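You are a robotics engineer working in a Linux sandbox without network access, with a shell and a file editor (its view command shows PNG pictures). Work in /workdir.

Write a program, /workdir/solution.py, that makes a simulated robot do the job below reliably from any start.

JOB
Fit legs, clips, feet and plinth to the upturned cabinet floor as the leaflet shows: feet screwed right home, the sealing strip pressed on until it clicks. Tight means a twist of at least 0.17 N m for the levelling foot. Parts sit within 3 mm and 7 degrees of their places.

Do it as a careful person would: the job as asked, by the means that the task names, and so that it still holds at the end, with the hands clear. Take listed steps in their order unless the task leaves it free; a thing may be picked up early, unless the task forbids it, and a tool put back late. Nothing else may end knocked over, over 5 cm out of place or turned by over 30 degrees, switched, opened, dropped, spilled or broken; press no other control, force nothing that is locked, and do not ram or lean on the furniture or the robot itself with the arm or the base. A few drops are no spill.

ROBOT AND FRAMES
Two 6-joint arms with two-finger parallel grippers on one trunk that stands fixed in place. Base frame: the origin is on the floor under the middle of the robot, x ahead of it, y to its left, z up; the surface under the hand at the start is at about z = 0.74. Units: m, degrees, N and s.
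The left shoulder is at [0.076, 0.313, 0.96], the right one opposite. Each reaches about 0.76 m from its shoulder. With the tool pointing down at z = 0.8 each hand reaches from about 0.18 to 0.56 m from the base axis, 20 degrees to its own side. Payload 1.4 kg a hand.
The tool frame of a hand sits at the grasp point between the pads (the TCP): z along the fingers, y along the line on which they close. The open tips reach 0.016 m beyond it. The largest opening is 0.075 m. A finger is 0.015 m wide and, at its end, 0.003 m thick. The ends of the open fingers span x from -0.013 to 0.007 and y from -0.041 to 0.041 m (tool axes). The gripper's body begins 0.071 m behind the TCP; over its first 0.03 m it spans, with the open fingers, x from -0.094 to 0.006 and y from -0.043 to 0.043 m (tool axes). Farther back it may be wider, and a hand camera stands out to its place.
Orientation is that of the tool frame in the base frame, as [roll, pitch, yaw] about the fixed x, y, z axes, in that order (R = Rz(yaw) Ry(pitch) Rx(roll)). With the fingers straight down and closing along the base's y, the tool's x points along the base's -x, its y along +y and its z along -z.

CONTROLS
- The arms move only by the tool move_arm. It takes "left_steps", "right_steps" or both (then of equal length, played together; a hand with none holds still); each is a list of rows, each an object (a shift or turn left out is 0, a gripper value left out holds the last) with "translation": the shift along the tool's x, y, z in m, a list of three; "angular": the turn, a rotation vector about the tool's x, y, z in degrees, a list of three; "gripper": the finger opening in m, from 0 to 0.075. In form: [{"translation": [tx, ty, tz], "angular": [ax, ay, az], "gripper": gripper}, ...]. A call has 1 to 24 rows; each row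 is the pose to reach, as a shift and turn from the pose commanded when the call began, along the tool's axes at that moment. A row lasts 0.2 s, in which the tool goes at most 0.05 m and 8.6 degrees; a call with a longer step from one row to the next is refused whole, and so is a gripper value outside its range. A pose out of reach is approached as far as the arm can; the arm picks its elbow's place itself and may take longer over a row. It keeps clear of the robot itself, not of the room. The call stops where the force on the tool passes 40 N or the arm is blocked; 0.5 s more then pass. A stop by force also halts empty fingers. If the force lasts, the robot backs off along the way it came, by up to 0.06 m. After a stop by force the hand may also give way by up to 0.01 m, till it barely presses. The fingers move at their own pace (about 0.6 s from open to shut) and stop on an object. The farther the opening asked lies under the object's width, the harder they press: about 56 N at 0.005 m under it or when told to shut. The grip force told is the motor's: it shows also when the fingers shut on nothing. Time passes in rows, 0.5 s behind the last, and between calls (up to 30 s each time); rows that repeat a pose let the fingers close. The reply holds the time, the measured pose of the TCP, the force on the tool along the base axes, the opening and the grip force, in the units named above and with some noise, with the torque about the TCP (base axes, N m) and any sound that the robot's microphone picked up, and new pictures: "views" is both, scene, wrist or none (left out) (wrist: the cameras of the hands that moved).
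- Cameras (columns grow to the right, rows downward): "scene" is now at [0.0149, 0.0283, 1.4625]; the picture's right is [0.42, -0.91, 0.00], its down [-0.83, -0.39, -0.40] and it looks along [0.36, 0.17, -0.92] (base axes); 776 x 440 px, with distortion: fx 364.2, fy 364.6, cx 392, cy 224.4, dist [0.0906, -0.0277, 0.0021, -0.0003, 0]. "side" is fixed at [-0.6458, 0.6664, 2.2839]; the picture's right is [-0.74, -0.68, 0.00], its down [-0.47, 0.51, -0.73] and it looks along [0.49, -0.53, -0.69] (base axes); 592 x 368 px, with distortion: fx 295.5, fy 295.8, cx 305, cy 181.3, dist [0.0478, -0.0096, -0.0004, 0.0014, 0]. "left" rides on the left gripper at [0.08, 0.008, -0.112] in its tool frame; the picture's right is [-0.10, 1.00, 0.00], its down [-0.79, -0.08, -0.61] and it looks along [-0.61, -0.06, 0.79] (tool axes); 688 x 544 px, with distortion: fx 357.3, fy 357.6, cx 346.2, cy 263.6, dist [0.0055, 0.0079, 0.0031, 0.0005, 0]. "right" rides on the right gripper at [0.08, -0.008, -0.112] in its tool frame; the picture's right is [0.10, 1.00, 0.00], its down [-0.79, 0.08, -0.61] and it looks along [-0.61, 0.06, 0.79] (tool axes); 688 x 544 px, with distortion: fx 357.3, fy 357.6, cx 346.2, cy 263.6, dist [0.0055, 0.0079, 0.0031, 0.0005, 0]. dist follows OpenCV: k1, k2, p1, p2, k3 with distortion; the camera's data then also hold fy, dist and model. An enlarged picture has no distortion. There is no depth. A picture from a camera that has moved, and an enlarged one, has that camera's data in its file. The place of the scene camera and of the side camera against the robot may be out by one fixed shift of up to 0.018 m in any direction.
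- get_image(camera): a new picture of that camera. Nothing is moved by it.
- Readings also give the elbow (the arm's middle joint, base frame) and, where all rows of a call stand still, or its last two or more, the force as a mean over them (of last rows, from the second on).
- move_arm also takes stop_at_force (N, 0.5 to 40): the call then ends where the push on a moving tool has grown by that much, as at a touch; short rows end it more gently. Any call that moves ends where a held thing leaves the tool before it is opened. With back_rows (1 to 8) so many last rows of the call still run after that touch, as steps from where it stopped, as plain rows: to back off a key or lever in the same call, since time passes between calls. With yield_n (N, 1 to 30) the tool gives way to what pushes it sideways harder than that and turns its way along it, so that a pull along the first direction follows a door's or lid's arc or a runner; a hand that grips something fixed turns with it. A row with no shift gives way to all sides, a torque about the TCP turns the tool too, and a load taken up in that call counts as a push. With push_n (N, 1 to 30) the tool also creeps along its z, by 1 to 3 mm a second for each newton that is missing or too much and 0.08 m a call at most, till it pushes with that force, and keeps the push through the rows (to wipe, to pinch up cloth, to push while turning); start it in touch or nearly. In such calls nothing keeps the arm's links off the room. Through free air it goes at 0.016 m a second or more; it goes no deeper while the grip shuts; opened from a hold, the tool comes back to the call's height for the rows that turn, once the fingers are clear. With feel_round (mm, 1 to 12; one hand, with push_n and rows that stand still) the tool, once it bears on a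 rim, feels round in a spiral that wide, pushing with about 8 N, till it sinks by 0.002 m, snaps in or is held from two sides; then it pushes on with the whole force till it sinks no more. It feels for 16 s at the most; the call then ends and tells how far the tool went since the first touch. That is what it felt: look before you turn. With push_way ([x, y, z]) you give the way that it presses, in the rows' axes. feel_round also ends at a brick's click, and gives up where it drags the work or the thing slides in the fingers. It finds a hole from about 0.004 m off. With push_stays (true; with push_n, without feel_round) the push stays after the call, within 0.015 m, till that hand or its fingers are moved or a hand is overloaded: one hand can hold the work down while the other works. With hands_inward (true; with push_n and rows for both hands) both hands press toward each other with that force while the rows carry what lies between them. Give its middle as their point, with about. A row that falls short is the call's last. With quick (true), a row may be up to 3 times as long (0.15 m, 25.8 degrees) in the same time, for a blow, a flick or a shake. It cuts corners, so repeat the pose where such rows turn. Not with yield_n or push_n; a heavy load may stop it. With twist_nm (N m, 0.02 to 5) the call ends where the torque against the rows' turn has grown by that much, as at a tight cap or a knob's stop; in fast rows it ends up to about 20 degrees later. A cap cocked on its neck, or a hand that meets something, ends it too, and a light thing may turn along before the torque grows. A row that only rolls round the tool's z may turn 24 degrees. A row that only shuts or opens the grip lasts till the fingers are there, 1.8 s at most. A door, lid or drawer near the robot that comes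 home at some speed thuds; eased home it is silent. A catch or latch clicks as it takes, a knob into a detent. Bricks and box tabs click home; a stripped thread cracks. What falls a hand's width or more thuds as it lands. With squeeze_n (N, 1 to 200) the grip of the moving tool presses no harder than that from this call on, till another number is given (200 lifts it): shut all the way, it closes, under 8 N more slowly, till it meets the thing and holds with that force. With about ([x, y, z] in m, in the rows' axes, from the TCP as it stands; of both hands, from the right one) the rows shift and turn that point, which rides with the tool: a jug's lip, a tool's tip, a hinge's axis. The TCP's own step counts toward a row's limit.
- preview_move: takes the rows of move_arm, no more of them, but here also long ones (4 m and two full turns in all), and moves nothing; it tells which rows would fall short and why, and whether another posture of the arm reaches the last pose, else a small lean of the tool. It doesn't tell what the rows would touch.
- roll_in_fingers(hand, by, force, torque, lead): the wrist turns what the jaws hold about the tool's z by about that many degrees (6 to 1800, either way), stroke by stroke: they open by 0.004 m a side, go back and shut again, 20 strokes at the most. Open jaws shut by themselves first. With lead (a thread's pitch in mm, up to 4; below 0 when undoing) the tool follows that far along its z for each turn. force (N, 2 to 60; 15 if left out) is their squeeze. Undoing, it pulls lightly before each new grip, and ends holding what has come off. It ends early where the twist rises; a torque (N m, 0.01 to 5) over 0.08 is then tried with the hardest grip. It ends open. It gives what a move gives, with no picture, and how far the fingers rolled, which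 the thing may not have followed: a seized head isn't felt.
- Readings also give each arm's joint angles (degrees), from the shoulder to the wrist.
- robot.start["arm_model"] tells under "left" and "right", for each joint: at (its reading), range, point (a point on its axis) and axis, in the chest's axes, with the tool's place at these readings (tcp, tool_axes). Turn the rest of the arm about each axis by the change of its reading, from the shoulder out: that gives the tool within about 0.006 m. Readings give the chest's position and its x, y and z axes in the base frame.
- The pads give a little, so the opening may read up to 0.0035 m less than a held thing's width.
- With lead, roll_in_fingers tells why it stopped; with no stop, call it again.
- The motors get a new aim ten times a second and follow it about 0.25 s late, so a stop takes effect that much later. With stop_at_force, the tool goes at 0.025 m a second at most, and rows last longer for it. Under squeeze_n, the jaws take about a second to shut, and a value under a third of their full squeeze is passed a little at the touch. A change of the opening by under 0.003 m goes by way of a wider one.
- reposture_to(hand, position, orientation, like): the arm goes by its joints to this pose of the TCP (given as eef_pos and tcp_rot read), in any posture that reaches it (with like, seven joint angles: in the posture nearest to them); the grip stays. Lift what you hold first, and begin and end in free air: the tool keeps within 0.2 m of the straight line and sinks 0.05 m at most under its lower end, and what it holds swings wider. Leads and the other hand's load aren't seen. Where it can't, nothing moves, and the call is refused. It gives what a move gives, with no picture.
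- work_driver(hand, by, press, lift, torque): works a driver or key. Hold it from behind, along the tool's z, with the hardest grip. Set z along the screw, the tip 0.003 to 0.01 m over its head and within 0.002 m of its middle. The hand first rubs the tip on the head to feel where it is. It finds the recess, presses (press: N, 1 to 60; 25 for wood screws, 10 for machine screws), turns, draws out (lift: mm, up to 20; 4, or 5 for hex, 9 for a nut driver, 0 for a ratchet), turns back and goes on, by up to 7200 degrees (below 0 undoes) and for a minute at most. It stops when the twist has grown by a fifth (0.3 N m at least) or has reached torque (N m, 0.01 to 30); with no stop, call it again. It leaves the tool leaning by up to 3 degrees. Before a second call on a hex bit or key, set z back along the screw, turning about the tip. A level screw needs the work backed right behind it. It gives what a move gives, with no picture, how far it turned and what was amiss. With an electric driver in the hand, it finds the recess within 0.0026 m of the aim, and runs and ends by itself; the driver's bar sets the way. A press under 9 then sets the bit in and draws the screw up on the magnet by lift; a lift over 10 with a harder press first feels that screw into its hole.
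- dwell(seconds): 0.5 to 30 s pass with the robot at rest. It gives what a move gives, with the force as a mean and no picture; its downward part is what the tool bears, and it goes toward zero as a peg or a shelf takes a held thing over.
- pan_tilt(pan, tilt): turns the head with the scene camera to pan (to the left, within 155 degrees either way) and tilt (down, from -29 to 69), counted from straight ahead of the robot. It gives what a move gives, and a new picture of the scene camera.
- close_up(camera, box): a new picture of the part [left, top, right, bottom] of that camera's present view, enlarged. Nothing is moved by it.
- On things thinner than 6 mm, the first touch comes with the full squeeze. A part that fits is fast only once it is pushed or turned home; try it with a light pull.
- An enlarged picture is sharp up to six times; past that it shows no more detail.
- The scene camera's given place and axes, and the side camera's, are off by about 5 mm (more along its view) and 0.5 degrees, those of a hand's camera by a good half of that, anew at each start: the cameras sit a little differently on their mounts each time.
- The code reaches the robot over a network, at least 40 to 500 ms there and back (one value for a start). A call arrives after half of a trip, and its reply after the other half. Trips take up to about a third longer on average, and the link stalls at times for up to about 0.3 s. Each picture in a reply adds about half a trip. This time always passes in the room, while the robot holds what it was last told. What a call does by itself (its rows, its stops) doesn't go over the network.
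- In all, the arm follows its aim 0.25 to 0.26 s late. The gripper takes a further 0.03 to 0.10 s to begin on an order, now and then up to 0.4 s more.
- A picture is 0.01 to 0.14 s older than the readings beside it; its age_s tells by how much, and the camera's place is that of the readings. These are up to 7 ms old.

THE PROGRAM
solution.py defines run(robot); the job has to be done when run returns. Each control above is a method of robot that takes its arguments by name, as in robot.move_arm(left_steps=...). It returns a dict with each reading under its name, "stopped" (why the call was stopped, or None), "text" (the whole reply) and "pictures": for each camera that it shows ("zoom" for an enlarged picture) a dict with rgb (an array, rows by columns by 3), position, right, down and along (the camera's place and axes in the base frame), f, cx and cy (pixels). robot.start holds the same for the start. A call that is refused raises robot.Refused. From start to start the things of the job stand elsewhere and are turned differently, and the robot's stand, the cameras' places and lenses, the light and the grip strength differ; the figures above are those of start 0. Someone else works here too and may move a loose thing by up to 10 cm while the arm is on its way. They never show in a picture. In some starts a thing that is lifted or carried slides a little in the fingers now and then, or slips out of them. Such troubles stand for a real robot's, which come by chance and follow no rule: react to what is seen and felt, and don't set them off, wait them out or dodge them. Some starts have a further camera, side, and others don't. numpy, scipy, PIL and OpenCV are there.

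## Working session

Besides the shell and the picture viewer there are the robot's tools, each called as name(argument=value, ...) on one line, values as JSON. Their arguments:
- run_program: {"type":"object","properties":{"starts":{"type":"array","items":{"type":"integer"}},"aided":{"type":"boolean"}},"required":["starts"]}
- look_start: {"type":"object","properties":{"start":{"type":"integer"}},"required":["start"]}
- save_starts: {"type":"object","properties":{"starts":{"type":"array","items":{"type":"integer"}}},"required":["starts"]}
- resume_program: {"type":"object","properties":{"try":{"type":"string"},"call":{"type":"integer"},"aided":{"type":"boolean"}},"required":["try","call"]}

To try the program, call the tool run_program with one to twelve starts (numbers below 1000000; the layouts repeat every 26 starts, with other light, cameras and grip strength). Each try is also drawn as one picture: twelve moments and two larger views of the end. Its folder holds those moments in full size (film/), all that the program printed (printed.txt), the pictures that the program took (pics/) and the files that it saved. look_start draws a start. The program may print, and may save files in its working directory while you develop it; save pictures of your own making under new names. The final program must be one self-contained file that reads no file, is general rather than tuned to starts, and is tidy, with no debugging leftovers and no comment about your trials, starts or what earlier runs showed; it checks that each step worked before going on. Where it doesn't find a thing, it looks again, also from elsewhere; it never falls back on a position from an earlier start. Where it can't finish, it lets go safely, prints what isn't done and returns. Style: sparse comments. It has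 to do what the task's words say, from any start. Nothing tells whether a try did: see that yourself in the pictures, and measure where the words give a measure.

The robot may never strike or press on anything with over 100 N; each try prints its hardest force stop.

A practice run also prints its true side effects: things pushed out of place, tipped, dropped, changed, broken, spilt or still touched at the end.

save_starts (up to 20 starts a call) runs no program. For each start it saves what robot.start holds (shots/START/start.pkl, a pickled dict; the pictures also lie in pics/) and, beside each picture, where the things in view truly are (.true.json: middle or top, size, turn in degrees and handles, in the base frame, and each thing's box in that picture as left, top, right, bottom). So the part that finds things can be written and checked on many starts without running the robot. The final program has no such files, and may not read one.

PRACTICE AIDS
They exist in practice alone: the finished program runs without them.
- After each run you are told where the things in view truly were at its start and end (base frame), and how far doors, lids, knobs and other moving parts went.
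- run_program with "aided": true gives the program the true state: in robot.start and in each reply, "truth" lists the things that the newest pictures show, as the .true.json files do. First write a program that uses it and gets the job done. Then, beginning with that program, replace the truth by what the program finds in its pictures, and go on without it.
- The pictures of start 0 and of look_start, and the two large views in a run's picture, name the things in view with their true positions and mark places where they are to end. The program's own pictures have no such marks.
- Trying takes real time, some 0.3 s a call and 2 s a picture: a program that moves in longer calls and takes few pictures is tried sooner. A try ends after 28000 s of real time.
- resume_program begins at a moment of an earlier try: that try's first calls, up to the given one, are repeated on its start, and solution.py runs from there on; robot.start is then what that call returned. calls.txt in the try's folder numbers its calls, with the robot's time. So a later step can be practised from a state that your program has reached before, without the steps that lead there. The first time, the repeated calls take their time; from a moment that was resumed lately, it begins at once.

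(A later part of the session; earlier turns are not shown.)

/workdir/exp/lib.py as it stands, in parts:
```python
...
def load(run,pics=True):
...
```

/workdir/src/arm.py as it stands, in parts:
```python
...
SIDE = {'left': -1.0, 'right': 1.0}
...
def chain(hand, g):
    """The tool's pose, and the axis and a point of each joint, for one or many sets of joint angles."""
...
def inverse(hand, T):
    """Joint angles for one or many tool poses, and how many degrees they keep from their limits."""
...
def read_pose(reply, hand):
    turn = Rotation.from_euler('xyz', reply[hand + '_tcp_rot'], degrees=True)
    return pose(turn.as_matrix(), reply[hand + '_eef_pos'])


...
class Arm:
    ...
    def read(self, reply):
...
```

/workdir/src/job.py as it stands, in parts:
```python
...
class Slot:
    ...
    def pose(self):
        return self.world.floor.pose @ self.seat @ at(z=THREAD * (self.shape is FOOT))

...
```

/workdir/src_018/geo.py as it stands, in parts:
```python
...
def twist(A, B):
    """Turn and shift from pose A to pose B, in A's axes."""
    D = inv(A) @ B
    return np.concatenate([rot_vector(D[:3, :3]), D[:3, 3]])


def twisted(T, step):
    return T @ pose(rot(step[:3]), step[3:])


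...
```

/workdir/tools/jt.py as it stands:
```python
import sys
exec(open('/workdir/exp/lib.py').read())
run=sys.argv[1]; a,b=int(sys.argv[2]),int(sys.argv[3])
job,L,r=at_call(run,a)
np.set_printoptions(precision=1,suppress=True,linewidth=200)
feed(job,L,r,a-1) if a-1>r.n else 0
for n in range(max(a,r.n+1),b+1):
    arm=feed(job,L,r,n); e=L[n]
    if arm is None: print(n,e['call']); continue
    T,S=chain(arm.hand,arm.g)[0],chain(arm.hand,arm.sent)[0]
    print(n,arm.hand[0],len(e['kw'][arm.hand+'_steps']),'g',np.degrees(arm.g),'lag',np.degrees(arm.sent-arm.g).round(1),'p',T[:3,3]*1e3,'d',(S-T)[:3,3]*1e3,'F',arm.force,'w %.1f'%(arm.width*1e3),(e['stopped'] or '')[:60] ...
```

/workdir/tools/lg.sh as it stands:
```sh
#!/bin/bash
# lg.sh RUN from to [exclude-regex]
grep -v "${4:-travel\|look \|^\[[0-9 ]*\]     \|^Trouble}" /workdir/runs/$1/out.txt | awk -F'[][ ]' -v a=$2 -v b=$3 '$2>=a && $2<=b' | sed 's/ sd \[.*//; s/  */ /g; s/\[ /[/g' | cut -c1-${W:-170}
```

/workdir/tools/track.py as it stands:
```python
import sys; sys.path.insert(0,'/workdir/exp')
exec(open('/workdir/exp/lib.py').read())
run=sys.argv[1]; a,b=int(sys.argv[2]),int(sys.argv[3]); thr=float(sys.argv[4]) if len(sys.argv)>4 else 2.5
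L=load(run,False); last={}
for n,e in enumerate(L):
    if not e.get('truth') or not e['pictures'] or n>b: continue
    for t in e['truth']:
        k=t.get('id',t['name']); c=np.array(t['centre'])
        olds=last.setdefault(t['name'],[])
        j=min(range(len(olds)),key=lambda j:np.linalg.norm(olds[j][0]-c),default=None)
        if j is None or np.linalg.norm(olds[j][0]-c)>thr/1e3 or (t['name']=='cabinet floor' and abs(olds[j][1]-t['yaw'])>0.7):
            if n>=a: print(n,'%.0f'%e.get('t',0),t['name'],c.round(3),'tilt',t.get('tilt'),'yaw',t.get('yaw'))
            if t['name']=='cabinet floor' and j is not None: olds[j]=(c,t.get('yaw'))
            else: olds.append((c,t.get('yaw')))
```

View /workdir/out/a.png

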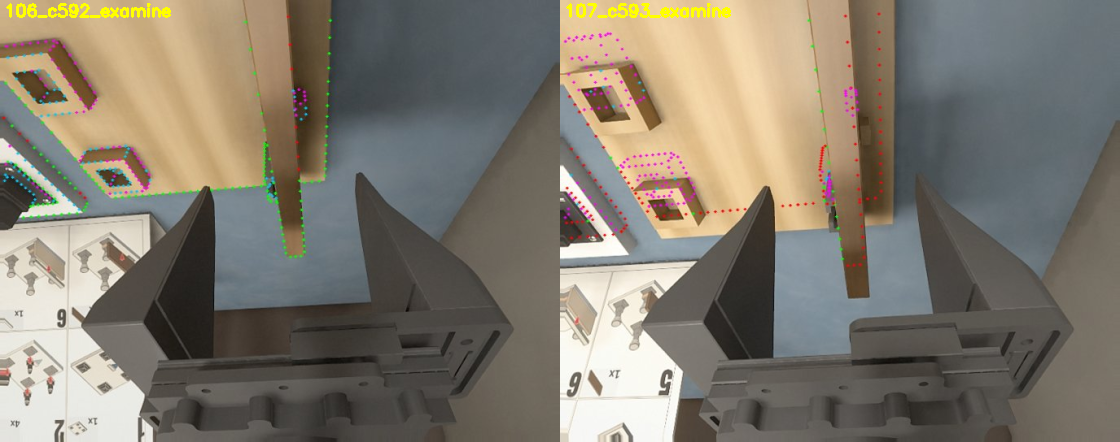

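```bash
cd /workdir && cat > exp/lags.py <<'E'
exec(open('/workdir/exp/lib.py').read())
rows=[]
for run in sorted(glob.glob('/workdir/runs/01[6-9]_*')):
    L=load(run.split('/')[-1],False)
    sent={h:inverse(h,read_pose(L[0],h))[0] for h in SIDE}
    for n,e in enumerate(L[1:],1):
        if 't' not in e: continue
        for h in SIDE:
            g=inverse(h,read_pose(e,h))[0]
            if e['call']=='reposture_to' and e['kw']['hand']==h: sent[h]=inverse(h,pose(Rotation.from_euler('xyz',e['kw']['orientation'],degrees=True).as_matrix(),e['kw']['position']))[0]
            if h+'_steps' in e['kw']:
                st=e['kw'][h+'_steps'][-1]; sent[h]=inverse(h,twisted(chain(h,sent[h])[0],np.r_[np.radians(st['angular']),st['translation']]))[0]
                if e['stopped']: sent[h]=g
                elif e['pictures']: rows.append((run[-11:],n,h,np.degrees(g),np.degrees(sent[h]-g),'out of reach' in e['text']))
np.set_printoptions(precision=1,suppress=True,linewidth=200)
G=np.array([r[3] for r in rows]); D=np.array([r[4] for r in rows])
print(len(rows))
for j in (3,4,5,2):
    print('joint',j,'range',G[:,j].min(),G[:,j].max())
for r in rows:
    if abs(r[4]).max()>2 or r[5] or r[3][3]>80: print(*r)
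E
python3 exp/lags.py | head -70; python3 - <<'E'
exec(open('/workdir/exp/lib.py').read())
L=load('019_start12',False); print([ (j['range']) for j in L[0]['arm_model']['left']['joints']] if 'joints' in L[0]['arm_model']['left'] else L[0]['arm_model']['left'])
E
```

```text
{'at': [-20.66, 6.1, 0.0, 102.97, 71.35, 90.41, -20.19], 'range': [[-148.0, 173.0], [-88.0, 118.0], [0.0, 0.0], [2.0, 175.0], [-88.0, 88.0], [2.0, 178.0], [-118.0, 118.0]], 'point': [[0.06, 0.3, -0.0409], [0.0787, 0.307, 0.0], [0.0787, 0.307, 0.0], [0.105, 0.3169, 0.2625], [0.34, 0.4055, 0.2392], [0.3764, 0.4193, 0.1649], [0.3391, 0.4055, 0.1299]], 'axis': [[0.0, 0.0, -1.0], [-0.3528, 0.9357, 0.0], [0.0, 0.0, 0.0], [-0.3528, 0.9357, 0.0], [-0.3528, 0.9357, 0.0], [0.9357, 0.3527, -0.0074], [0.0094, -0.004, 0.9999]], 'slides': [False, False, False, False, False, False, False], 'tcp': [0.2939, 0.4057, -0.0007], 'tool_axes': [[-0.9999, -0.0081, 0.0094], [-0.0081, 1.0, 0.0041], [-0.0094, 0.004, -0.9999]]}Traceback (most recent call last):
  File "/workdir/exp/lags.py", line 4, in <module>
    L=load(run.split('/')[-1],False)
  File "<string>", line 7, in load
FileNotFoundError: [Errno 2] No such file or directory: '/workdir/runs/016_start24/log.pkl'
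```

```bash
cd /workdir && sed -i "s#sorted(glob.glob('/workdir/runs/01\[6-9\]_\*'))#sorted(os.path.dirname(p) for p in glob.glob('/workdir/runs/01[6-9]_*/log.pkl'))#" exp/lags.py && python3 exp/lags.py | head -70
```

```text
890
joint 3 range -23.82803220954282 87.62353151423282
joint 4 range -65.73431141110122 57.6029495659898
joint 5 range -116.91917703310689 114.63532032325642
joint 2 range 23.77580691957451 161.22163142663095
/019_start1 93 left [ 19.1  67.7  44.9  39.8   6.2 -87.6] [-0.2  1.2 -2.3  0.5  0.1 -1. ] False
019_start12 333 left [-13.2  55.4  37.   82.6 -21.7 -88.5] [ 0.  -0.1  0.6 -0.6 -0.4 -0.4] False
019_start12 494 left [-38.4  58.6  37.   56.8 -33.9 -53. ] [-0.6 -2.4  3.4 -1.9 -0.7 -0.7] False
019_start12 495 left [-38.5  57.8  46.1  48.7 -34.  -53.1] [-0.5 -2.5  3.5 -2.  -0.6 -0.7] False
019_start12 504 left [-39.   55.8  48.2  48.3 -34.  -53.3] [-0.5 -1.1  2.2 -0.6 -0.5 -0.6] False
019_start12 512 left [-39.3  56.2  48.2  48.2 -34.  -54. ] [-0.5 -1.5  2.6 -0.8 -0.6 -0.3] False
019_start12 519 left [-39.1  56.1  48.2  48.4 -34.1 -53.7] [-0.5 -1.6  3.1 -1.2 -0.5 -0.6] False
019_start12 593 left [24.  61.7 31.6 81.7 -2.2 20.6] [-0.1  0.8 -1.3  2.8 -0.4 -0.7] False
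019_start12 668 right [ 54.9  51.   47.4  67.7  -9.  -32. ] [-0.  -0.6  2.3 -1.  -0.4 -1. ] False
019_start12 671 right [ 54.1  50.9  51.6  63.7  -9.5 -32.5] [ 0.4 -1.4  2.8 -2.1 -0.3 -0.5] False
019_start12 748 left [  8.3  56.1  65.1  81.9  34.3 111.4] [ 0.1 -0.6  0.1  1.   0.2  0.6] False
019_start12 797 left [ 11.2  46.   90.8  80.   49.3 -47.8] [-0.2 -0.3  0.2  0.6  0.1 -0.5] False
019_start12 799 left [ 11.8  49.6  90.5  80.4  49.6 -44.7] [-0.1  0.2 -0.2  0.2  1.   0.3] False
019_start20 26 left [12.9 53.6 40.5 85.7 -2.8 18.1] [ 0.1  0.4 -0.4  0.7  0.2  0.2] False
019_start20 77 left [-31.6  49.5  71.9  80.6  19.2 -38.9] [ 0.  -0.5  0.1  0.8 -0.4  0.6] False
019_start20 89 left [-24.5  41.4  81.4  80.5  16.9 -33.2] [ 0.2 -0.1 -0.3  0.7  0.4  0.6] False
/019_start6 92 left [-23.5  72.1  33.   70.1  37.6 -96.5] [-0.1 -1.7  2.5 -1.3 -0.5  0.3] False
/019_start6 262 left [   6.3   49.1   49.2   85.7  -11.8 -105.6] [ 0.2  0.1  0.2  0.1  0.5 -0.6] False
/019_start6 319 left [  6.6  48.7  50.9  81.9 -11.6 -94.1] [-0.1  0.4 -0.4  0.6 -0.5  0.3] False
/019_start6 406 left [-21.9  55.6  37.3  82.7 -20.8 -72.8] [-0.1  0.2  0.1  0.2 -0.7 -0.6] False
/019_start9 87 right [ 30.1  85.1  23.8  87.6 -65.6  73.8] [ 0.  -0.4  1.1 -0.1 -1.2  0.9] False
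/019_start9 92 right [ 30.1  77.3  29.3  84.7 -58.1  77.7] [-0.1  0.5 -1.5  1.4  0.2  0.2] False
/019_start9 422 right [60.4 43.6 60.  60.  -1.  -4.6] [ 0.2 -0.9  2.6 -1.2  0.8  0.7] False
/019_start9 424 right [60.4 42.9 64.4 56.  -0.9 -3.9] [ 0.1 -1.   2.3 -1.6  0.8  0.2] False
/019_start9 494 right [ 20.7  64.8  42.7  45.7  -5.1 -26. ] [-0.8  2.  -3.   0.8  0.  -1.2] False
/019_start9 495 right [18.4 66.9 39.7 42.7  1.8  4.5] [-0.6  1.6 -2.1  0.   0.9  0. ] False
```

```bash
cd /workdir && python3 tools/track.py 019_start9 1 700 | grep -i "floor\|board\|leaflet"; grep -n "TROUBLE\|FITTED\|TIGHT\|SCREW" runs/019_start9/out.txt | cut -c1-200; W=150 tools/lg.sh 019_start9 108 125
```

```text
14 34 leaflet [0.73 0.21 0.87] tilt 0 yaw -90.0
314 762 cabinet floor [0.39 0.2  0.76] tilt 0 yaw 81.0
576 1434 cabinet floor [0.41 0.21 0.76] tilt 0 yaw 70.0
59:[39 119] FITTED leg truth: d [ 0. -0.  0.] tilt 0/0
88:[56 157] FITTED leg truth: d [0. 0. 0.] tilt 0/0
120:[76 206] FITTED leg truth: d [-0. -0. -0.] tilt 0/0
174:[114 308] FITTED leg truth: d [-0.  0. -0.] tilt 0/0
186:[119 322] TROUBLE the fingers did not get round the clip <- advance:1991 fetch:2019 take:2036
222:[153 383] TROUBLE the left arm stopped: stopped in row 5 (left hand): the force on the tool passed its limit at 41 N (the readings are from after the stop); the commanded pose is now the measured 
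245:[177 420] FITTED clip truth: d [-0.  0.  1.] tilt 0/0
274:[203 479] TROUBLE the left arm stopped: stopped in row 11 (left hand): the force on the tool passed its limit at 42 N (the readings are from after the stop); the commanded pose is now the measured
314:[242 554] FITTED clip truth: d [ 0. -0.  1.] tilt 0/0
346:[258 589] FITTED foot truth: d [0. 0. 0.] tilt 0/0
347:[258 589] SCREW left 240 tilt 0
368:[314 762] TROUBLE the cabinet floor is not where it was <- advance:1989 screw:2218 look:1580
378:[323 770] SCREW left 240 tilt 0
387:[338 799] TIGHT truth: d [-0. -0.  0.] tilt 0/0
417:[354 837] FITTED foot truth: d [-0. -1.  0.] tilt 0/0
418:[354 837] SCREW left 234 tilt 0
437:[413 1001] TIGHT truth: d [-0. -1.  0.] tilt 0/0
466:[433 1043] FITTED foot truth: d [-1.  0.  0.] tilt 0/0
467:[433 1043] SCREW left 240 tilt 0
487:[492 1210] TIGHT truth: d [-1.  0.  0.] tilt 0/0
522:[512 1251] FITTED foot truth: d [-1. -1.  0.] tilt 0/0
523:[512 1251] SCREW left 222 tilt 10
545:[576 1434] TROUBLE the cabinet floor is not where it was <- advance:1989 screw:2218 look:1580
[109 299] entry [-0. 0.08 -0.45 -0.32 -0.31 20.82] F [0.5 -1.4 -0.1]
[110 300] stage 9 [0. 0. 0.] [-0.08 0.16 -0.46 -0.43 -0.35 11.55] F [-0.1 -0.7 0.9] M [0.01 0.03 -0.03] 
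[111 302] stage -3 [0. 0. 0.] [-0.35 0.38 -0.66 -1.62 -0.35 0.88] F [0.8 -0.5 0.3] M [-0.01 0.01 0.02] 
[114 308] refit leg 0.86 43 score 47 [-0.39 -0.59 -0.18 0.1 -0.42 -0.9 ]
[114 308] FITTED leg truth: d [-0. 0. -0.] tilt 0/0
[114 308] FETCH clip [0.31 0.44 0.76] left cost 10.6 truth: d [-0. -2. 2.] tilt 0/2
[115 311] examine clip q 1.90 ev 0.97 moved [-0.8 -1.25 0.06] 2 deg truth: d [1. -1. 2.] tilt 0/0
[115 311] plan left cost 9.9 grasp [-3.5 -5.65 20.06] tilt in part 30 world 30 gap 27 102
[116 316] examine clip q 1.64 ev 0.77 moved [-0.69 -0.27 1.43] 1 deg truth: d [1. -0. 1.] tilt 0/0
[116 316] plan left cost 7.0 grasp [-3.5 -5.65 20.06] tilt in part 30 world 30 gap 1 1
[119 322] at [0.47 -0.62 -0.46 0.13 -2. -9.52] [-1.4 -2.4 4.8]
[119 322] TROUBLE the fingers did not get round the clip <- advance:1991 fetch:2019 take:2036
```

```bash
cd /workdir && python3 tools/track.py 019_start20 1 700 | grep -i "floor\|board\|leaflet"; grep -n "TROUBLE\|TIGHT\|SCREW" runs/019_start20/out.txt | cut -c1-200; python3 tools/track.py 019_start6 1 700 | grep -i "floor\|board\|leaflet"; grep -n "TROUBLE\|TIGHT\|SCREW" runs/019_start6/out.txt | cut -c1-200
```

```text
237 557 cabinet floor [0.38 0.2  0.76] tilt 0 yaw -98.0
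527 1206 cabinet floor [0.37 0.18 0.76] tilt 0 yaw -96.0
527 1206 parts board [ 0.36 -0.11  0.76] tilt 0 yaw -90.0
287:[183 405] SCREW left 240 tilt 0
308:[237 557] TROUBLE the cabinet floor is not where it was <- advance:1989 screw:2218 look:1580
318:[246 564] SCREW left 240 tilt 0
327:[262 589] TIGHT truth: d [ 1. -0.  0.] tilt 0/0
352:[279 626] SCREW left 234 tilt 0
371:[337 771] TIGHT truth: d [0. 0. 0.] tilt 0/0
396:[354 802] SCREW left 240 tilt 0
415:[408 948] TIGHT truth: d [ 1. -0.  0.] tilt 0/0
444:[427 981] SCREW left 222 tilt 10
463:[488 1139] TIGHT truth: d [0. 0. 0.] tilt 0/0
469:[489 1144] TROUBLE the plinth is not where it was <- advance:1991 fetch:2005 visit:1787 examine:1773
485:[499 1159] TROUBLE the plinth is not where it was <- advance:1991 fetch:2005 visit:1787 examine:1773
501:[508 1170] TROUBLE the plinth is not where it was <- advance:1991 fetch:2005 visit:1787 examine:1773
536:[527 1206] TROUBLE the cabinet floor is not where it was <- advance:1987 deliver:2102 insert:2169 check_load:1736 views_of:1713 look:1580
11 22 leaflet [0.72 0.14 0.87] tilt 0 yaw -90.0
319 726 cabinet floor [0.45 0.24 0.76] tilt 0 yaw -91.0
155:[122 271] TROUBLE the left arm stopped: out of reach <- advance:1987 deliver:2102 insert:2187 sinks:2160 line:949 follow:943 send:913
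242:[189 386] SCREW left 240 tilt 0
261:[241 533] TIGHT truth: d [-0. -1.  0.] tilt 0/0
288:[260 569] SCREW left 222 tilt 10
307:[319 726] TIGHT truth: d [ 0. -1.  0.] tilt 0/0
336:[336 757] SCREW left 234 tilt 0
355:[388 904] TIGHT truth: d [-0. -0.  0.] tilt 0/0
384:[405 936] SCREW left 156 tilt 20
407:[480 1113] TIGHT truth: d [ 1. -1.  0.] tilt 0/0
420:[482 1121] TROUBLE no way to take up the plinth <- advance:1991 fetch:2012
438:[492 1138] TROUBLE no way to take up the plinth <- advance:1991 fetch:2012
458:[502 1155] TROUBLE no way to take up the plinth <- advance:1991 fetch:2012
476:[512 1172] TROUBLE no way to take up the plinth <- advance:1991 fetch:2012
```

```bash
cd /workdir && W=130 tools/lg.sh 019_start9 295 340 'travel\|^\[[0-9 ]*\]     \|^Trouble\|there' | sed 's/\[.hardest.*//'; python3 tools/jt.py 019_start9 308 314; W=130 tools/lg.sh 019_start9 565 580 'travel\|^\[[0-9 ]*\]     \|^Trouble\|there'; python3 tools/jt.py 019_start9 569 576;  python3 tools/jt.py 019_start20 231 237
```

```text
[296 707] stroke 18 total 952 w 48.5 F [1. 0.5 4.3] M [0.06 0.06 0.06] None ['stops so far: 2, the hardest at 42 N']
[299 712] look left sup 1.00 121 floor 1.00 77 cam [0.01 0.04 0. -0. -0.04 0.07] floor [-0.02 -0.07 0.12]
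[303 732] stroke 123 total 1075 w 48.8 F [0.8 1.1 3.3] M [-0.04 0.03 0.06] stopped in row 16 (left hand): the torque grew by the a
[307 741] look left sup 1.00 122 floor 1.00 77 cam [-0.02 -0.04 -0.03 -0.12 0.05 -0.16] floor [0.01 -0.09 -0.09]
[310 754] stroke 73 total 1148 w 0.0 F [0.7 1.5 0.9] M [-0.04 0.03 0. ] stopped in row 15 (left hand): the held thing left the too
[314 762] look left sup 0.43 122 floor 0.10 77 cam [0.03 -0.01 0.05 0.02 -0.21 -0.14] floor [-0.92 1.24 1.03]
[314 762] look left sup 0.45 122 floor 0.12 76 cam [0.03 -0.01 0.05 0.03 -0.2 -0.13] floor [0.02 -1.26 -0.34]
[314 762] look left sup 0.45 122 floor 0.12 76 cam [0.03 -0.01 0.05 0.03 -0.2 -0.14] floor [0.11 -1.04 -0.12]
[314 762] TROUBLE the cabinet floor is not where it was <- advance:1989 screw:2218 look:1580
[323 770] overview ['0.83 223', '0.71 102', '0.81 121'] [0.4 0.21 0.74] 80.9818393190319
[323 770] REPORT cpu 89 extent [0.21 -0.4 1.04 0.84] missing {}
[323 770] SCREW left 240 tilt 0
[324 777] look left sup 0.99 132 floor 1.00 72 cam [-0.01 -0.01 0.07 0.02 -0.05 -0.04] floor [0.31 0.3 0.09]
[325 779] look left sup 1.00 118 floor 1.00 73 cam [-0.05 0.11 -0.07 -0.11 0.27 0.35] floor [-0.02 -0.25 -0.05]
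[328 784] stroke 2 total 1149 w 47.7 F [1.6 0.2 1. ] M [0.06 -0.02 0.1 ] stopped in row 5 (left hand): the torque grew by the amou
[332 789] look left sup 1.00 121 floor 1.00 75 cam [0.03 -0.03 -0.02 -0.24 0.12 -0.06] floor [-0.15 -0.33 0.71]
[335 794] stroke 1 total 1150 w 47.7 F [-0.3 0.6 2.8] M [0.06 -0.02 0.11] stopped in row 5 (left hand): the torque grew by the amo
[338 799] look left sup 0.99 135 floor 1.00 74 cam [-0. -0.03 -0.03 -0.18 0.09 0.09] floor [0.02 0.13 -0.08]
[338 799] refit foot 0.89 54 score 24 [0.06 0.38 -0. 0.16 -0.05 0.56]
[338 799] TIGHT truth: d [-0. -0. 0.] tilt 0/0
[338 799] FETCH foot [0.38 0.69 0.76] left cost 2.4 truth: d [3. -0. -4.] tilt 0/9
[339 803] look left sup 0.00 0 floor 0.00 0 cam [0. 0. 0. 0. 0. 0.] floor [0. 0. 0.]
[339 803] look left sup 0.00 0 floor 0.00 0 cam [0. 0. 0. 0. 0. 0.] floor [0. 0. 0.]
[339 803] look left sup 0.00 0 floor 0.00 0 cam [0. 0. 0. 0. 0. 0.] floor [0. 0. 0.]
[339 803] examine foot q 1.77 ev 0.95 moved [2.78 -0.52 -3.08] 11 deg truth: d [0. 0. -1.] tilt 0/0
[339 803] plan left cost 2.6 grasp [0. -0. 27.] tilt in part 0 world 0 gap 27 42
[340 806] look left sup 1.00 22 floor 0.00 0 cam [-0.05 -0.03 0.06 -0.02 0.48 0.05] floor [0. 0. 0.]
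[340 806] look left sup 1.00 22 floor 0.00 0 cam [-0.05 -0.03 0.06 -0.02 0.48 0.05] floor [0. 0. 0.]
[340 806] look left sup 1.00 22 floor 0.00 0 cam [-0.05 -0.03 0.06 -0.02 0.48 0.05] floor [0. 0. 0.]
[340 806] examine foot q 1.62 ev 0.91 moved [-0.45 -0.66 1.95] 6 deg truth: d [1. 1. -2.] tilt 0/4
[340 806] plan left cost 1.0 grasp [0. -0. 27.] tilt in part 0 world 4 gap 2 6
308 l 2 g [  13.4    1.4  129.6   48.1    0.1 -106. ] lag [ 0.2  3.7 -3.9 -0.5  1.5 20.1] p [329.  320.5 868.5] d [ 6.1 -3.5  0.8] F [0.1 0.  0.4] w 48.8 
309 l 24 g [ 13.    8.9 121.7  48.8  -0.1 -68.5] lag [-2.4  3.1 -3.5  0.6  1.2 26.9] p [334.2 321.7 866.7] d [-3.6 -3.7 -0.5] F [-0.9  3.3  3.8] w 48.1 
310 l 24 g [ 10.2  12.3 117.4  46.9  -1.5 -36.2] lag [-5.8  2.4 -2.5  3.2  2.5 36.4] p [341.2 328.8 865.2] d [-10.2 -10.4   0.2] F [0.7 1.5 0.9] w 0.0 stopped in row 15 (left hand): the held thing left the tool;
311 l 2 g [ 10.3  12.3 117.6  46.8  -1.7 -37. ] lag [-5.8  2.3 -2.7  3.3  2.8 37.2] p [341.  329.3 864.3] d [-10.  -10.9   1.1] F [0.6 0.1 0.7] w 65.9 
312 reposture_to
313 l 13 g [  13.4    1.9  129.1   48.4    0.2 -104.7] lag [-0.1  6.8 -7.7  4.3  0.9 41.4] p [329.1 320.  868.5] d [-11.8  -2.5   2.4] F [1.8 1.  0. ] w 65.9 
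314 l 2 g [  13.5    1.8  129.3   48.3    0.2 -105.8] lag [-0.2  6.9 -7.8  4.3  0.9 42.5] p [329.4 320.9 868.3] d [-12.1  -3.4   2.6] F [ 1.   1.  -0.5] w 65.9 
[567 1414] look left sup 0.98 200 floor 0.98 164 cam [-0.02 -0.02 0.02 -0.11 -0.11 -0.24] floor [0.03 0.11 0. ]
[572 1428] stroke 40 total 1115 w 47.7 F [-0.2 0.4 1.3] M [0.08 0.04 0.31] stopped in row 3 (left hand): the torque grew by the am
[576 1434] look left sup 0.19 204 floor 0.10 168 cam [-0.02 0.02 -0.04 -0.02 0.38 0.41] floor [-0.84 1.61 0.94]
[576 1434] look left sup 0.19 203 floor 0.09 167 cam [-0.02 0.01 -0.04 -0.02 0.37 0.43] floor [-0.71 1.36 0.28]
[576 1434] look left sup 0.19 204 floor 0.10 168 cam [-0.02 0.02 -0.04 -0.02 0.38 0.42] floor [-0.9 1.79 0.85]
[576 1434] TROUBLE the cabinet floor is not where it was <- advance:1989 screw:2218 look:1580
[580 1444] END cpu 104 mem 305
569 l 2 g [ -27.1   42.    70.9   68.8   -8.9 -104.8] lag [ 0.2  0.1 -0.3 -1.9 -0.1 15.8] p [452.9  80.3 871.7] d [-2.2  1.3  0.8] F [ 1.5 -1.4 -0.7] w 65.9 
570 l 2 g [ -27.1   41.7   71.3   68.6   -8.9 -105.2] lag [ 0.1  0.3 -0.7 -1.7 -0.1 16.2] p [452.7  80.9 871.7] d [-2.   0.7  0.8] F [ 2.3 -1.4 -0.8] w 48.8 
571 l 24 g [-27.2  42.5  70.2  62.   -7.8 -64.6] lag [-0.6  0.3  0.1 -3.5  2.2 22.5] p [453.8  79.  871.1] d [-0.5 -0.6 -2.2] F [ 0.4 -0.4  4.9] w 47.7 
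572 l 24 g [-27.1  42.6  70.   62.2  -7.6 -65. ] lag [-1.9  0.4  0.  -6.4  9.5 69.1] p [453.8  78.8 871.2] d [ 0.6 -0.3 -2.7] F [-0.2  0.4  1.3] w 47.7 stopped in row 3 (left hand): the torque grew by the amount 
573 l 2 g [-27.1  42.5  70.   62.3  -7.6 -64.6] lag [-2.   0.4  0.  -6.5  9.5 68.8] p [453.6  79.4 871.3] d [ 0.8 -0.9 -2.8] F [-1.  -0.3 -1. ] w 65.5 
574 reposture_to
575 l 7 g [ -27.3   42.    71.3   68.6   -8.9 -103.8] lag [ -0.4   0.1   0.3 -11.8   4.   69.9] p [450.4  79.9 869.5] d [ 3.   2.2 -1.3] F [ 1.3 -0.8  0.3] w 65.5 
576 l 2 g [ -27.4   42.    71.3   68.8   -9.  -105. ] lag [ -0.3   0.1   0.3 -12.1   4.   71.1] p [450.3  80.  869.6] d [ 3.1  2.1 -1.4] F [ 1.  -0.7 -0.3] w 65.5 
231 l 2 g [  10.9   -1.1  132.1   49.    -2.8 -105.9] lag [ 0.4  3.8 -3.7 -1.1  0.6 23.5] p [312.8 314.1 866.5] d [ 4.1 -0.5 -0.3] F [-0.4 -0.2  0.1] w 48.7 
232 l 24 g [ 10.5   6.4 124.5  49.6  -3.3 -69. ] lag [-2.3  3.2 -3.1 -0.2  0.6 30.7] p [317.7 315.8 865.6] d [-4.7  0.9 -1.2] F [-2.   3.3  5.1] w 48.2 
233 l 24 g [  7.9   9.7 120.6  46.7  -5.1 -36.3] lag [-6.3  2.5 -2.2  3.1  2.5 39.5] p [326.7 325.9 864.7] d [-11.6  -8.6   0.5] F [1.1 2.  0.9] w 0.0 stopped in row 15 (left hand): the held thing left the tool;
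234 l 2 g [  8.    9.7 120.6  46.9  -5.1 -36.7] lag [-6.4  2.4 -2.3  3.   2.5 39.9] p [325.8 325.9 864.3] d [-10.7  -8.6   0.9] F [ 0.9 -0.1 -0.2] w 65.5 
235 reposture_to
236 l 13 g [  11.    -1.2  132.2   49.1   -2.9 -104.4] lag [ 0.1  7.5 -8.2  4.2 -0.1 44.7] p [311.1 314.  866.6] d [-12.8   2.9   3.2] F [ 0.6  0.3 -0.2] w 65.5 
237 l 2 g [  11.    -1.2  132.2   48.9   -2.9 -105.5] lag [ 0.1  7.5 -8.2  4.4 -0.1 45.8] p [312.3 314.6 866.4] d [-14.    2.3   3.4] F [-0.4  0.6  0.9] w 65.5 
```

```bash
cd /workdir && cat > exp/tw.py <<'E'
exec(open('/workdir/exp/lib.py').read())
np.set_printoptions(precision=2,suppress=True,linewidth=200)
for run in ('019_start9','019_start20','019_start6','019_start12'):
    L=load(run,False); print(run)
    for n,e in enumerate(L):
        if 'twist_nm' not in e.get('kw',{}): continue
        h='left' if 'left_steps' in e['kw'] else 'right'; st=e['kw'][h+'_steps']; p=L[n-1]
        slow=np.linalg.norm(st[0]['angular'])<3 and np.linalg.norm(st[min(3,len(st)-1)]['angular'])<12
        if not (e['stopped'] or abs(e[h+'_moment'][2])>0.15): continue
        T0,T1=read_pose(p,h),read_pose(e,h)
        print(n,h[0],len(st),'cmd',[round(s['angular'][2],1) for s in st[:5]],'turn %.1f'%np.degrees(twist(T0,T1)[2]),'M0',p[h+'_moment'][2],'M1',e[h+'_moment'][2],'F',e[h+'_ft_force'],'w %.1f>%.1f'%(p[h+'_width']*1e3,e[h+'_width']*1e3),(e['stopped'] or '')[11:17],(e['stopped'] or '')[31:45],'dt %.1f'%(e['t']-p['t']))
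E
python3 exp/tw.py
```

```text
019_start9
303 l 24 cmd [2.0, 4.0, 6.0, 8.0, 10.0] turn 29.0 M0 0.06 M1 0.06 F [0.8, 1.1, 3.3] w 48.8>48.8 row 16 the torque gre dt 5.7
309 l 24 cmd [-0.0, 2.3, 4.7, 7.0, 9.0] turn 37.9 M0 -0.01 M1 1.3 F [-0.9, 3.3, 3.8] w 48.8>48.1   dt 7.3
310 l 24 cmd [2.0, 4.0, 6.0, 8.0, 10.0] turn 35.0 M0 1.3 M1 0.0 F [0.7, 1.5, 0.9] w 48.1>0.0 row 15 the held thing dt 3.8
328 l 24 cmd [-0.0, 2.3, 4.7, 7.0, 9.0] turn 1.8 M0 0.06 M1 0.1 F [1.6, 0.2, 1.0] w 47.7>47.7 row 5  he torque grew dt 1.8
335 l 24 cmd [0.0, 2.3, 4.7, 7.0, 9.0] turn 0.9 M0 0.03 M1 0.11 F [-0.3, 0.6, 2.8] w 47.7>47.7 row 5  he torque grew dt 1.8
402 l 24 cmd [2.0, 4.0, 6.0, 8.0, 10.0] turn 28.8 M0 0.02 M1 0.09 F [0.4, 1.4, 1.0] w 47.7>47.7 row 16 the torque gre dt 5.8
410 l 24 cmd [-0.0, 2.3, 4.7, 7.0, 9.0] turn 1.6 M0 0.03 M1 -0.08 F [1.4, 0.5, 2.7] w 47.4>47.4 row 5  he torque grew dt 1.8
482 l 24 cmd [2.0, 4.0, 6.0, 8.0, 10.0] turn 28.6 M0 0.03 M1 0.09 F [-0.2, 0.0, 2.5] w 48.8>48.8 row 16 the torque gre dt 5.7
489 l 24 cmd [-0.0, 2.3, 4.7, 7.0, 9.0] turn 1.7 M0 0.0 M1 0.0 F [0.7, -1.4, 1.9] w 48.8>48.8 row 5  he torque grew dt 1.8
563 l 24 cmd [2.0, 3.9, 5.9, 7.9, 9.9] turn 32.6 M0 0.02 M1 0.1 F [0.8, -0.5, -0.7] w 48.8>48.8 row 18 the torque gre dt 6.3
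571 l 24 cmd [-0.2, 2.2, 4.6, 6.9, 8.9] turn 39.6 M0 0.01 M1 1.16 F [0.4, -0.4, 4.9] w 48.8>47.7   dt 8.0
572 l 24 cmd [2.0, 3.9, 5.9, 7.9, 9.9] turn -0.4 M0 1.16 M1 0.31 F [-0.2, 0.4, 1.3] w 47.7>47.7 row 3  he torque grew dt 1.4
019_start20
226 l 24 cmd [2.0, 4.0, 6.0, 8.0, 10.0] turn 25.9 M0 0.05 M1 0.09 F [-0.4, 0.6, 2.4] w 48.7>48.7 row 15 the torque gre dt 5.5
232 l 24 cmd [-0.1, 2.3, 4.7, 7.1, 9.1] turn 37.4 M0 -0.01 M1 1.53 F [-2.0, 3.3, 5.1] w 48.7>48.2   dt 5.5
233 l 24 cmd [2.0, 4.0, 6.0, 8.0, 10.0] turn 35.0 M0 1.53 M1 -0.03 F [1.1, 2.0, 0.9] w 48.2>0.0 row 15 the held thing dt 4.0
250 l 24 cmd [0.2, 2.6, 4.9, 7.3, 9.3] turn 2.7 M0 0.03 M1 0.14 F [-1.3, -0.2, 4.0] w 48.2>48.2 row 5  he torque grew dt 1.7
259 l 24 cmd [0.0, 2.4, 4.7, 7.1, 9.1] turn 1.3 M0 -0.02 M1 0.15 F [1.4, -0.4, 2.8] w 48.0>48.0 row 5  he torque grew dt 1.5
325 l 24 cmd [2.0, 4.0, 6.0, 8.0, 10.0] turn 27.8 M0 0.07 M1 0.1 F [0.7, 0.5, 0.3] w 48.2>48.2 row 15 the torque gre dt 5.6
334 l 24 cmd [0.0, 2.4, 4.8, 7.2, 9.2] turn 2.1 M0 0.0 M1 0.01 F [1.0, 0.4, 0.2] w 48.5>48.5 row 5  he torque grew dt 1.5
398 l 24 cmd [2.0, 4.0, 6.0, 8.0, 10.0] turn 26.5 M0 0.05 M1 0.08 F [0.6, 0.3, 0.3] w 47.5>47.5 row 15 the torque gre dt 5.6
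405 l 24 cmd [0.0, 2.4, 4.8, 7.2, 9.2] turn 1.5 M0 0.01 M1 -0.01 F [2.0, -1.7, 2.0] w 47.5>47.5 row 5  he torque grew dt 1.6
476 l 24 cmd [2.0, 3.9, 5.9, 7.9, 9.8] turn 34.0 M0 0.05 M1 0.09 F [0.5, 0.1, 1.5] w 48.7>48.7 row 19 the torque gre dt 6.1
485 l 24 cmd [-0.2, 2.2, 4.5, 6.9, 8.8] turn 10.5 M0 -0.01 M1 0.29 F [-1.3, 0.0, 2.4] w 47.8>47.8 row 12 the torque gre dt 4.5
019_start6
230 l 24 cmd [2.0, 4.0, 6.0, 8.0, 10.0] turn 30.0 M0 0.02 M1 0.05 F [0.8, -0.1, 2.8] w 48.5>48.5 row 17 the torque gre dt 6.0
238 l 24 cmd [0.0, 2.3, 4.7, 7.0, 9.0] turn 1.7 M0 -0.01 M1 -0.04 F [1.7, 0.0, 2.8] w 48.1>48.1 row 5  he torque grew dt 1.6
309 l 24 cmd [2.0, 3.9, 5.9, 7.9, 9.8] turn 28.4 M0 0.07 M1 0.06 F [2.3, 0.1, 4.7] w 48.1>48.1 row 16 the torque gre dt 5.6
316 l 24 cmd [-0.2, 2.2, 4.5, 6.8, 8.8] turn 11.0 M0 -0.01 M1 0.21 F [-0.3, -1.1, 0.9] w 47.9>47.9 row 12 the torque gre dt 3.5
379 l 24 cmd [2.0, 4.0, 6.0, 8.0, 10.0] turn 28.8 M0 0.04 M1 0.09 F [0.8, 1.0, 0.0] w 48.8>48.8 row 16 the torque gre dt 5.7
385 l 24 cmd [0.0, 2.4, 4.7, 7.0, 9.0] turn 2.2 M0 0.01 M1 -0.04 F [2.2, 0.6, 2.4] w 48.8>48.8 row 5  he torque grew dt 1.6
471 l 24 cmd [1.9, 3.8, 5.7, 7.5, 9.4] turn 32.2 M0 0.07 M1 0.12 F [1.8, 0.4, 2.0] w 47.5>47.5 row 19 the torque gre dt 6.4
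477 l 24 cmd [-0.2, 1.9, 4.1, 6.3, 8.2] turn 8.6 M0 -0.02 M1 0.24 F [-2.3, 0.9, -0.3] w 48.5>48.5 row 9  he torque grew dt 3.6
019_start12
303 l 24 cmd [2.0, 4.0, 6.0, 8.0, 10.0] turn 28.3 M0 0.09 M1 0.06 F [-0.7, 0.0, 1.1] w 48.7>48.7 row 16 the torque gre dt 5.8
309 l 24 cmd [0.0, 2.4, 4.7, 7.1, 9.1] turn 9.7 M0 -0.02 M1 0.21 F [0.5, 1.1, 1.9] w 49.0>49.0 row 9  he torque grew dt 3.6
386 l 24 cmd [1.9, 3.8, 5.7, 7.5, 9.4] turn 30.1 M0 0.01 M1 0.09 F [0.9, -0.6, 3.1] w 47.4>47.4 row 18 the torque gre dt 5.7
392 l 24 cmd [-0.3, 1.9, 4.1, 6.3, 8.2] turn 13.3 M0 -0.01 M1 0.31 F [-2.5, 0.5, -1.6] w 48.0>47.4 row 13 the torque gre dt 4.7
463 r 24 cmd [2.0, 4.0, 6.0, 8.0, 10.0] turn 30.2 M0 0.04 M1 0.1 F [-0.3, 0.6, 0.9] w 49.0>49.0 row 17  the torque gr dt 6.1
470 r 24 cmd [0.0, 2.3, 4.7, 7.0, 9.0] turn 1.7 M0 -0.03 M1 0.02 F [1.4, 1.3, -1.4] w 48.7>48.7 row 5  the torque gre dt 1.5
525 l 19 cmd [-0.4, 5.0, 9.5, 14.0, 18.6] turn 36.5 M0 -0.04 M1 -0.02 F [0.4, 0.8, 0.6] w 47.4>47.4 row 10 the torque gre dt 3.6
579 l 24 cmd [-0.4, 1.4, 3.1, 5.0, 6.4] turn 31.4 M0 -0.03 M1 0.93 F [-2.6, -0.6, -1.9] w 48.7>48.7   dt 9.0
580 l 24 cmd [1.6, 3.1, 4.7, 6.2, 7.8] turn -0.3 M0 0.93 M1 0.32 F [-1.9, -0.6, 1.8] w 48.7>48.7 row 3  he torque grew dt 1.2
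586 l 24 cmd [-0.4, 1.4, 3.2, 5.0, 6.5] turn 1.6 M0 -0.06 M1 0.32 F [-1.6, 1.0, 1.2] w 47.4>47.4 row 5  he torque grew dt 1.9
```

```bash
cd /workdir && W=150 tools/lg.sh 019_start9 127 205 'look \|^\[[0-9 ]*\]     \|^Trouble\|there\|overview' | sed 's/\[.hardest.*//; s/\[.stops so.*//' | cut -c1-210; ls runs/019_start9/d*_c11[56]_* runs/019_start9/d*_c1[45]?_*
```

```text
[128 330] REPORT cpu 65 extent [0.21 -0.4 1.04 0.84] missing {}
[128 330] FETCH clip [0.31 0.44 0.76] left cost 13.6 truth: d [3. 1. 1.] tilt 0/0
[128 330] travel left [0.29 0.46 0.83] 1 cut 0.0
[129 337] examine clip q 1.86 ev 0.91 moved [0.1 0.83 -1.32] 1 deg truth: d [3. 0. 2.] tilt 0/0
[129 337] plan left cost 14.0 grasp [0. -5.65 21. ] tilt in part 0 world 0 gap 28 22
[129 337] travel left [0.31 0.44 0.82] 1 cut 0.0
[130 340] examine clip q 1.84 ev 0.92 moved [0.13 -0.18 0.16] 0 deg truth: d [2. -1. 2.] tilt 0/0
[130 340] plan left cost 11.1 grasp [0. -5.65 21. ] tilt in part 0 world 0 gap 0 0
[133 346] at [0.12 -0.02 0.05 -1.22 -0.19 0.15] [0.3 0.5 0.2]
[134 348] shut 50.0 of 51.3 51.9 [-0.3 -1. 3. ]
[135 350] refit clip 0.94 120 score 67 [0.44 0.45 0.02 -0.42 0.11 0.89]
[135 350] DELIVER clip left [('insert', 10.9), ('insert', inf)]
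[135 350] travel left [0.49 0.11 0.89] 2 cut 0.0
[137 357] refit clip 0.96 126 score 76 [0.17 0.11 0.13 -0.25 -0.03 1.01]
[139 361] refit clip 0.98 126 score 72 [0.16 0.11 0.04 -0.32 -0.01 0.91]
[144 367] entry [-0.1 0.11 0.31 -0.07 -0.67 77.88] F [2.4 -0.7 -0.3]
[145 369] stage 66 [0. 0. 0.] [0.3 -0.09 0.4 2.05 2.2 63.95] F [3.2 -1.6 -0.7] M [0.01 0.02 -0.04] 
[146 371] stage 53 [0. 0. 0.] [-0. 0.12 0.41 1.69 1.1 56.13] F [2.8 -1.6 5.9] M [-0.12 0.05 0.01] 
[147 375] stage 16 [0. 0. 0.] [-0.45 -0.71 0.46 3.8 3.99 44.29] F [-3.7 -0.8 36.7] M [-0.6 0.31 -0.03] 
[153 383] TROUBLE the left arm stopped: stopped in row 5 (left hand): the force on the tool passed its limit at 41 N (the readings are from after the 
[164 391] REPORT cpu 70 extent [0.21 -0.4 1.04 0.84] missing {}
[164 391] DELIVER clip left [('insert', 16.9), ('insert', 8.6)]
[164 391] travel left [0.5 0.32 0.89] 1 cut 0.0
[165 398] refit clip 1.00 123 score 44 [1.38 5. 0.27 -1.45 0.23 1.35]
[167 401] refit clip 0.99 123 score 46 [1.34 5.29 0.22 -1.29 0.13 1.8 ]
[170 405] entry [0.15 0.54 0.34 -0.13 0.45 77.33] F [-0.6 0.4 -0.1]
[171 407] stage 66 [0. 0. 0.] [0.05 0.54 0.33 -0.13 -1.65 66.22] F [0. -0.2 0.2] M [0. 0.01 -0.02] 
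[172 409] stage 53 [0. 0. 0.] [-0.1 0.55 0.33 -0.35 -1.15 54.72] F [0.1 0.2 0.1] M [-0.04 0.02 -0.03] 
[173 412] stage 16 [0. 0. 0.] [-0.01 0.54 0.44 -1.01 -0.38 17.22] F [0.2 0. 1.6] M [-0.03 0.03 0. ] 
[174 415] stage -3 [0. 0. 0.] [-0.02 0.44 0.44 -0.28 0.32 -0.73] F [0.1 -0.6 2.8] M [-0.07 0.1 -0.03] 
[177 420] refit clip 0.90 105 score 48 [0.07 0.21 0.3 -0.45 0.81 -0.66]
[177 420] FITTED clip truth: d [-0. 0. 1.] tilt 0/0
[177 420] FETCH clip [0.37 -0.04 0.76] left cost 19.4 truth: d [-1. -0. 1.] tilt 0/2
[177 420] travel left [0.37 -0.07 0.82] 2 cut 0.0
[178 425] examine clip q 1.79 ev 0.91 moved [1.13 -0.85 0.14] 2 deg truth: d [-2. 0. 1.] tilt 0/0
[178 425] plan left cost 18.8 grasp [-0. -1.22 18.89] tilt in part 10 world 10 gap 27 56
[178 425] travel left [0.37 -0.04 0.82] 1 cut 0.0
[179 430] examine clip q 1.77 ev 0.95 moved [0.07 0.1 -0.46] 1 deg truth: d [-2. 0. 1.] tilt 0/2
[179 430] plan left cost 15.5 grasp [-0. -5.65 19. ] tilt in part 0 world 2 gap 5 91
[179 430] travel left [0.37 -0.04 0.82] 1 cut 0.0
[180 435] examine clip q 1.72 ev 0.89 moved [-0.69 0.16 1.42] 1 deg truth: d [-1. 0. -0.] tilt 0/0
[180 435] plan left cost 12.4 grasp [-0. -5.65 17. ] tilt in part 0 world 0 gap 4 1
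[183 442] at [0.2 0.02 -0.41 -0.43 0.4 0.06] [-0.4 0.1 0.4]
[184 444] shut 50.0 of 51.3 51.5 [2.1 -1.6 5.8]
[185 446] refit clip 0.99 127 score 57 [0.04 -0.27 -0.24 -0.69 -0.18 -2.67]
[185 446] DELIVER clip left [('insert', 10.6)]
[185 446] travel left [0.49 0.11 0.89] 2 cut 0.0
[187 454] refit clip 0.99 128 score 50 [-0.02 -0.21 -0.15 -0.65 -0.24 -2.48]
[189 457] refit clip 0.98 125 score 44 [-0.1 -0.05 -0.17 -0.66 -0.31 -2.39]
[194 464] entry [-0.2 -0.05 0.12 0.5 1.57 78.56] F [1.6 -0.7 -0.1]
[195 466] stage 66 [0. 0. 0.] [-0.57 0. 0.02 -0.43 1.24 70.39] F [0.5 0.1 0.9] M [-0.02 0.01 0.03] 
[196 468] stage 53 [0. 0. 0.] [-0.57 0.1 0.13 -0.39 1.06 59. ] F [-0.6 -0.9 0.6] M [-0.03 0. -0.02] 
[202 476] stage 53 [0. 2. 0.] [0.47 0.67 0.52 -1.54 2.2 56.36] F [0.6 1.2 15.2] M [0.28 0.09 0.02] 
[203 479] TROUBLE the left arm stopped: stopped in row 11 (left hand): the force on the tool passed its limit at 42 N (the readings are from after the
runs/019_start9/d040_c115_examine.jpg
runs/019_start9/d041_c116_examine.jpgls: cannot access 'runs/019_start9/d*_c1[45]?_*': No such file or directory
```

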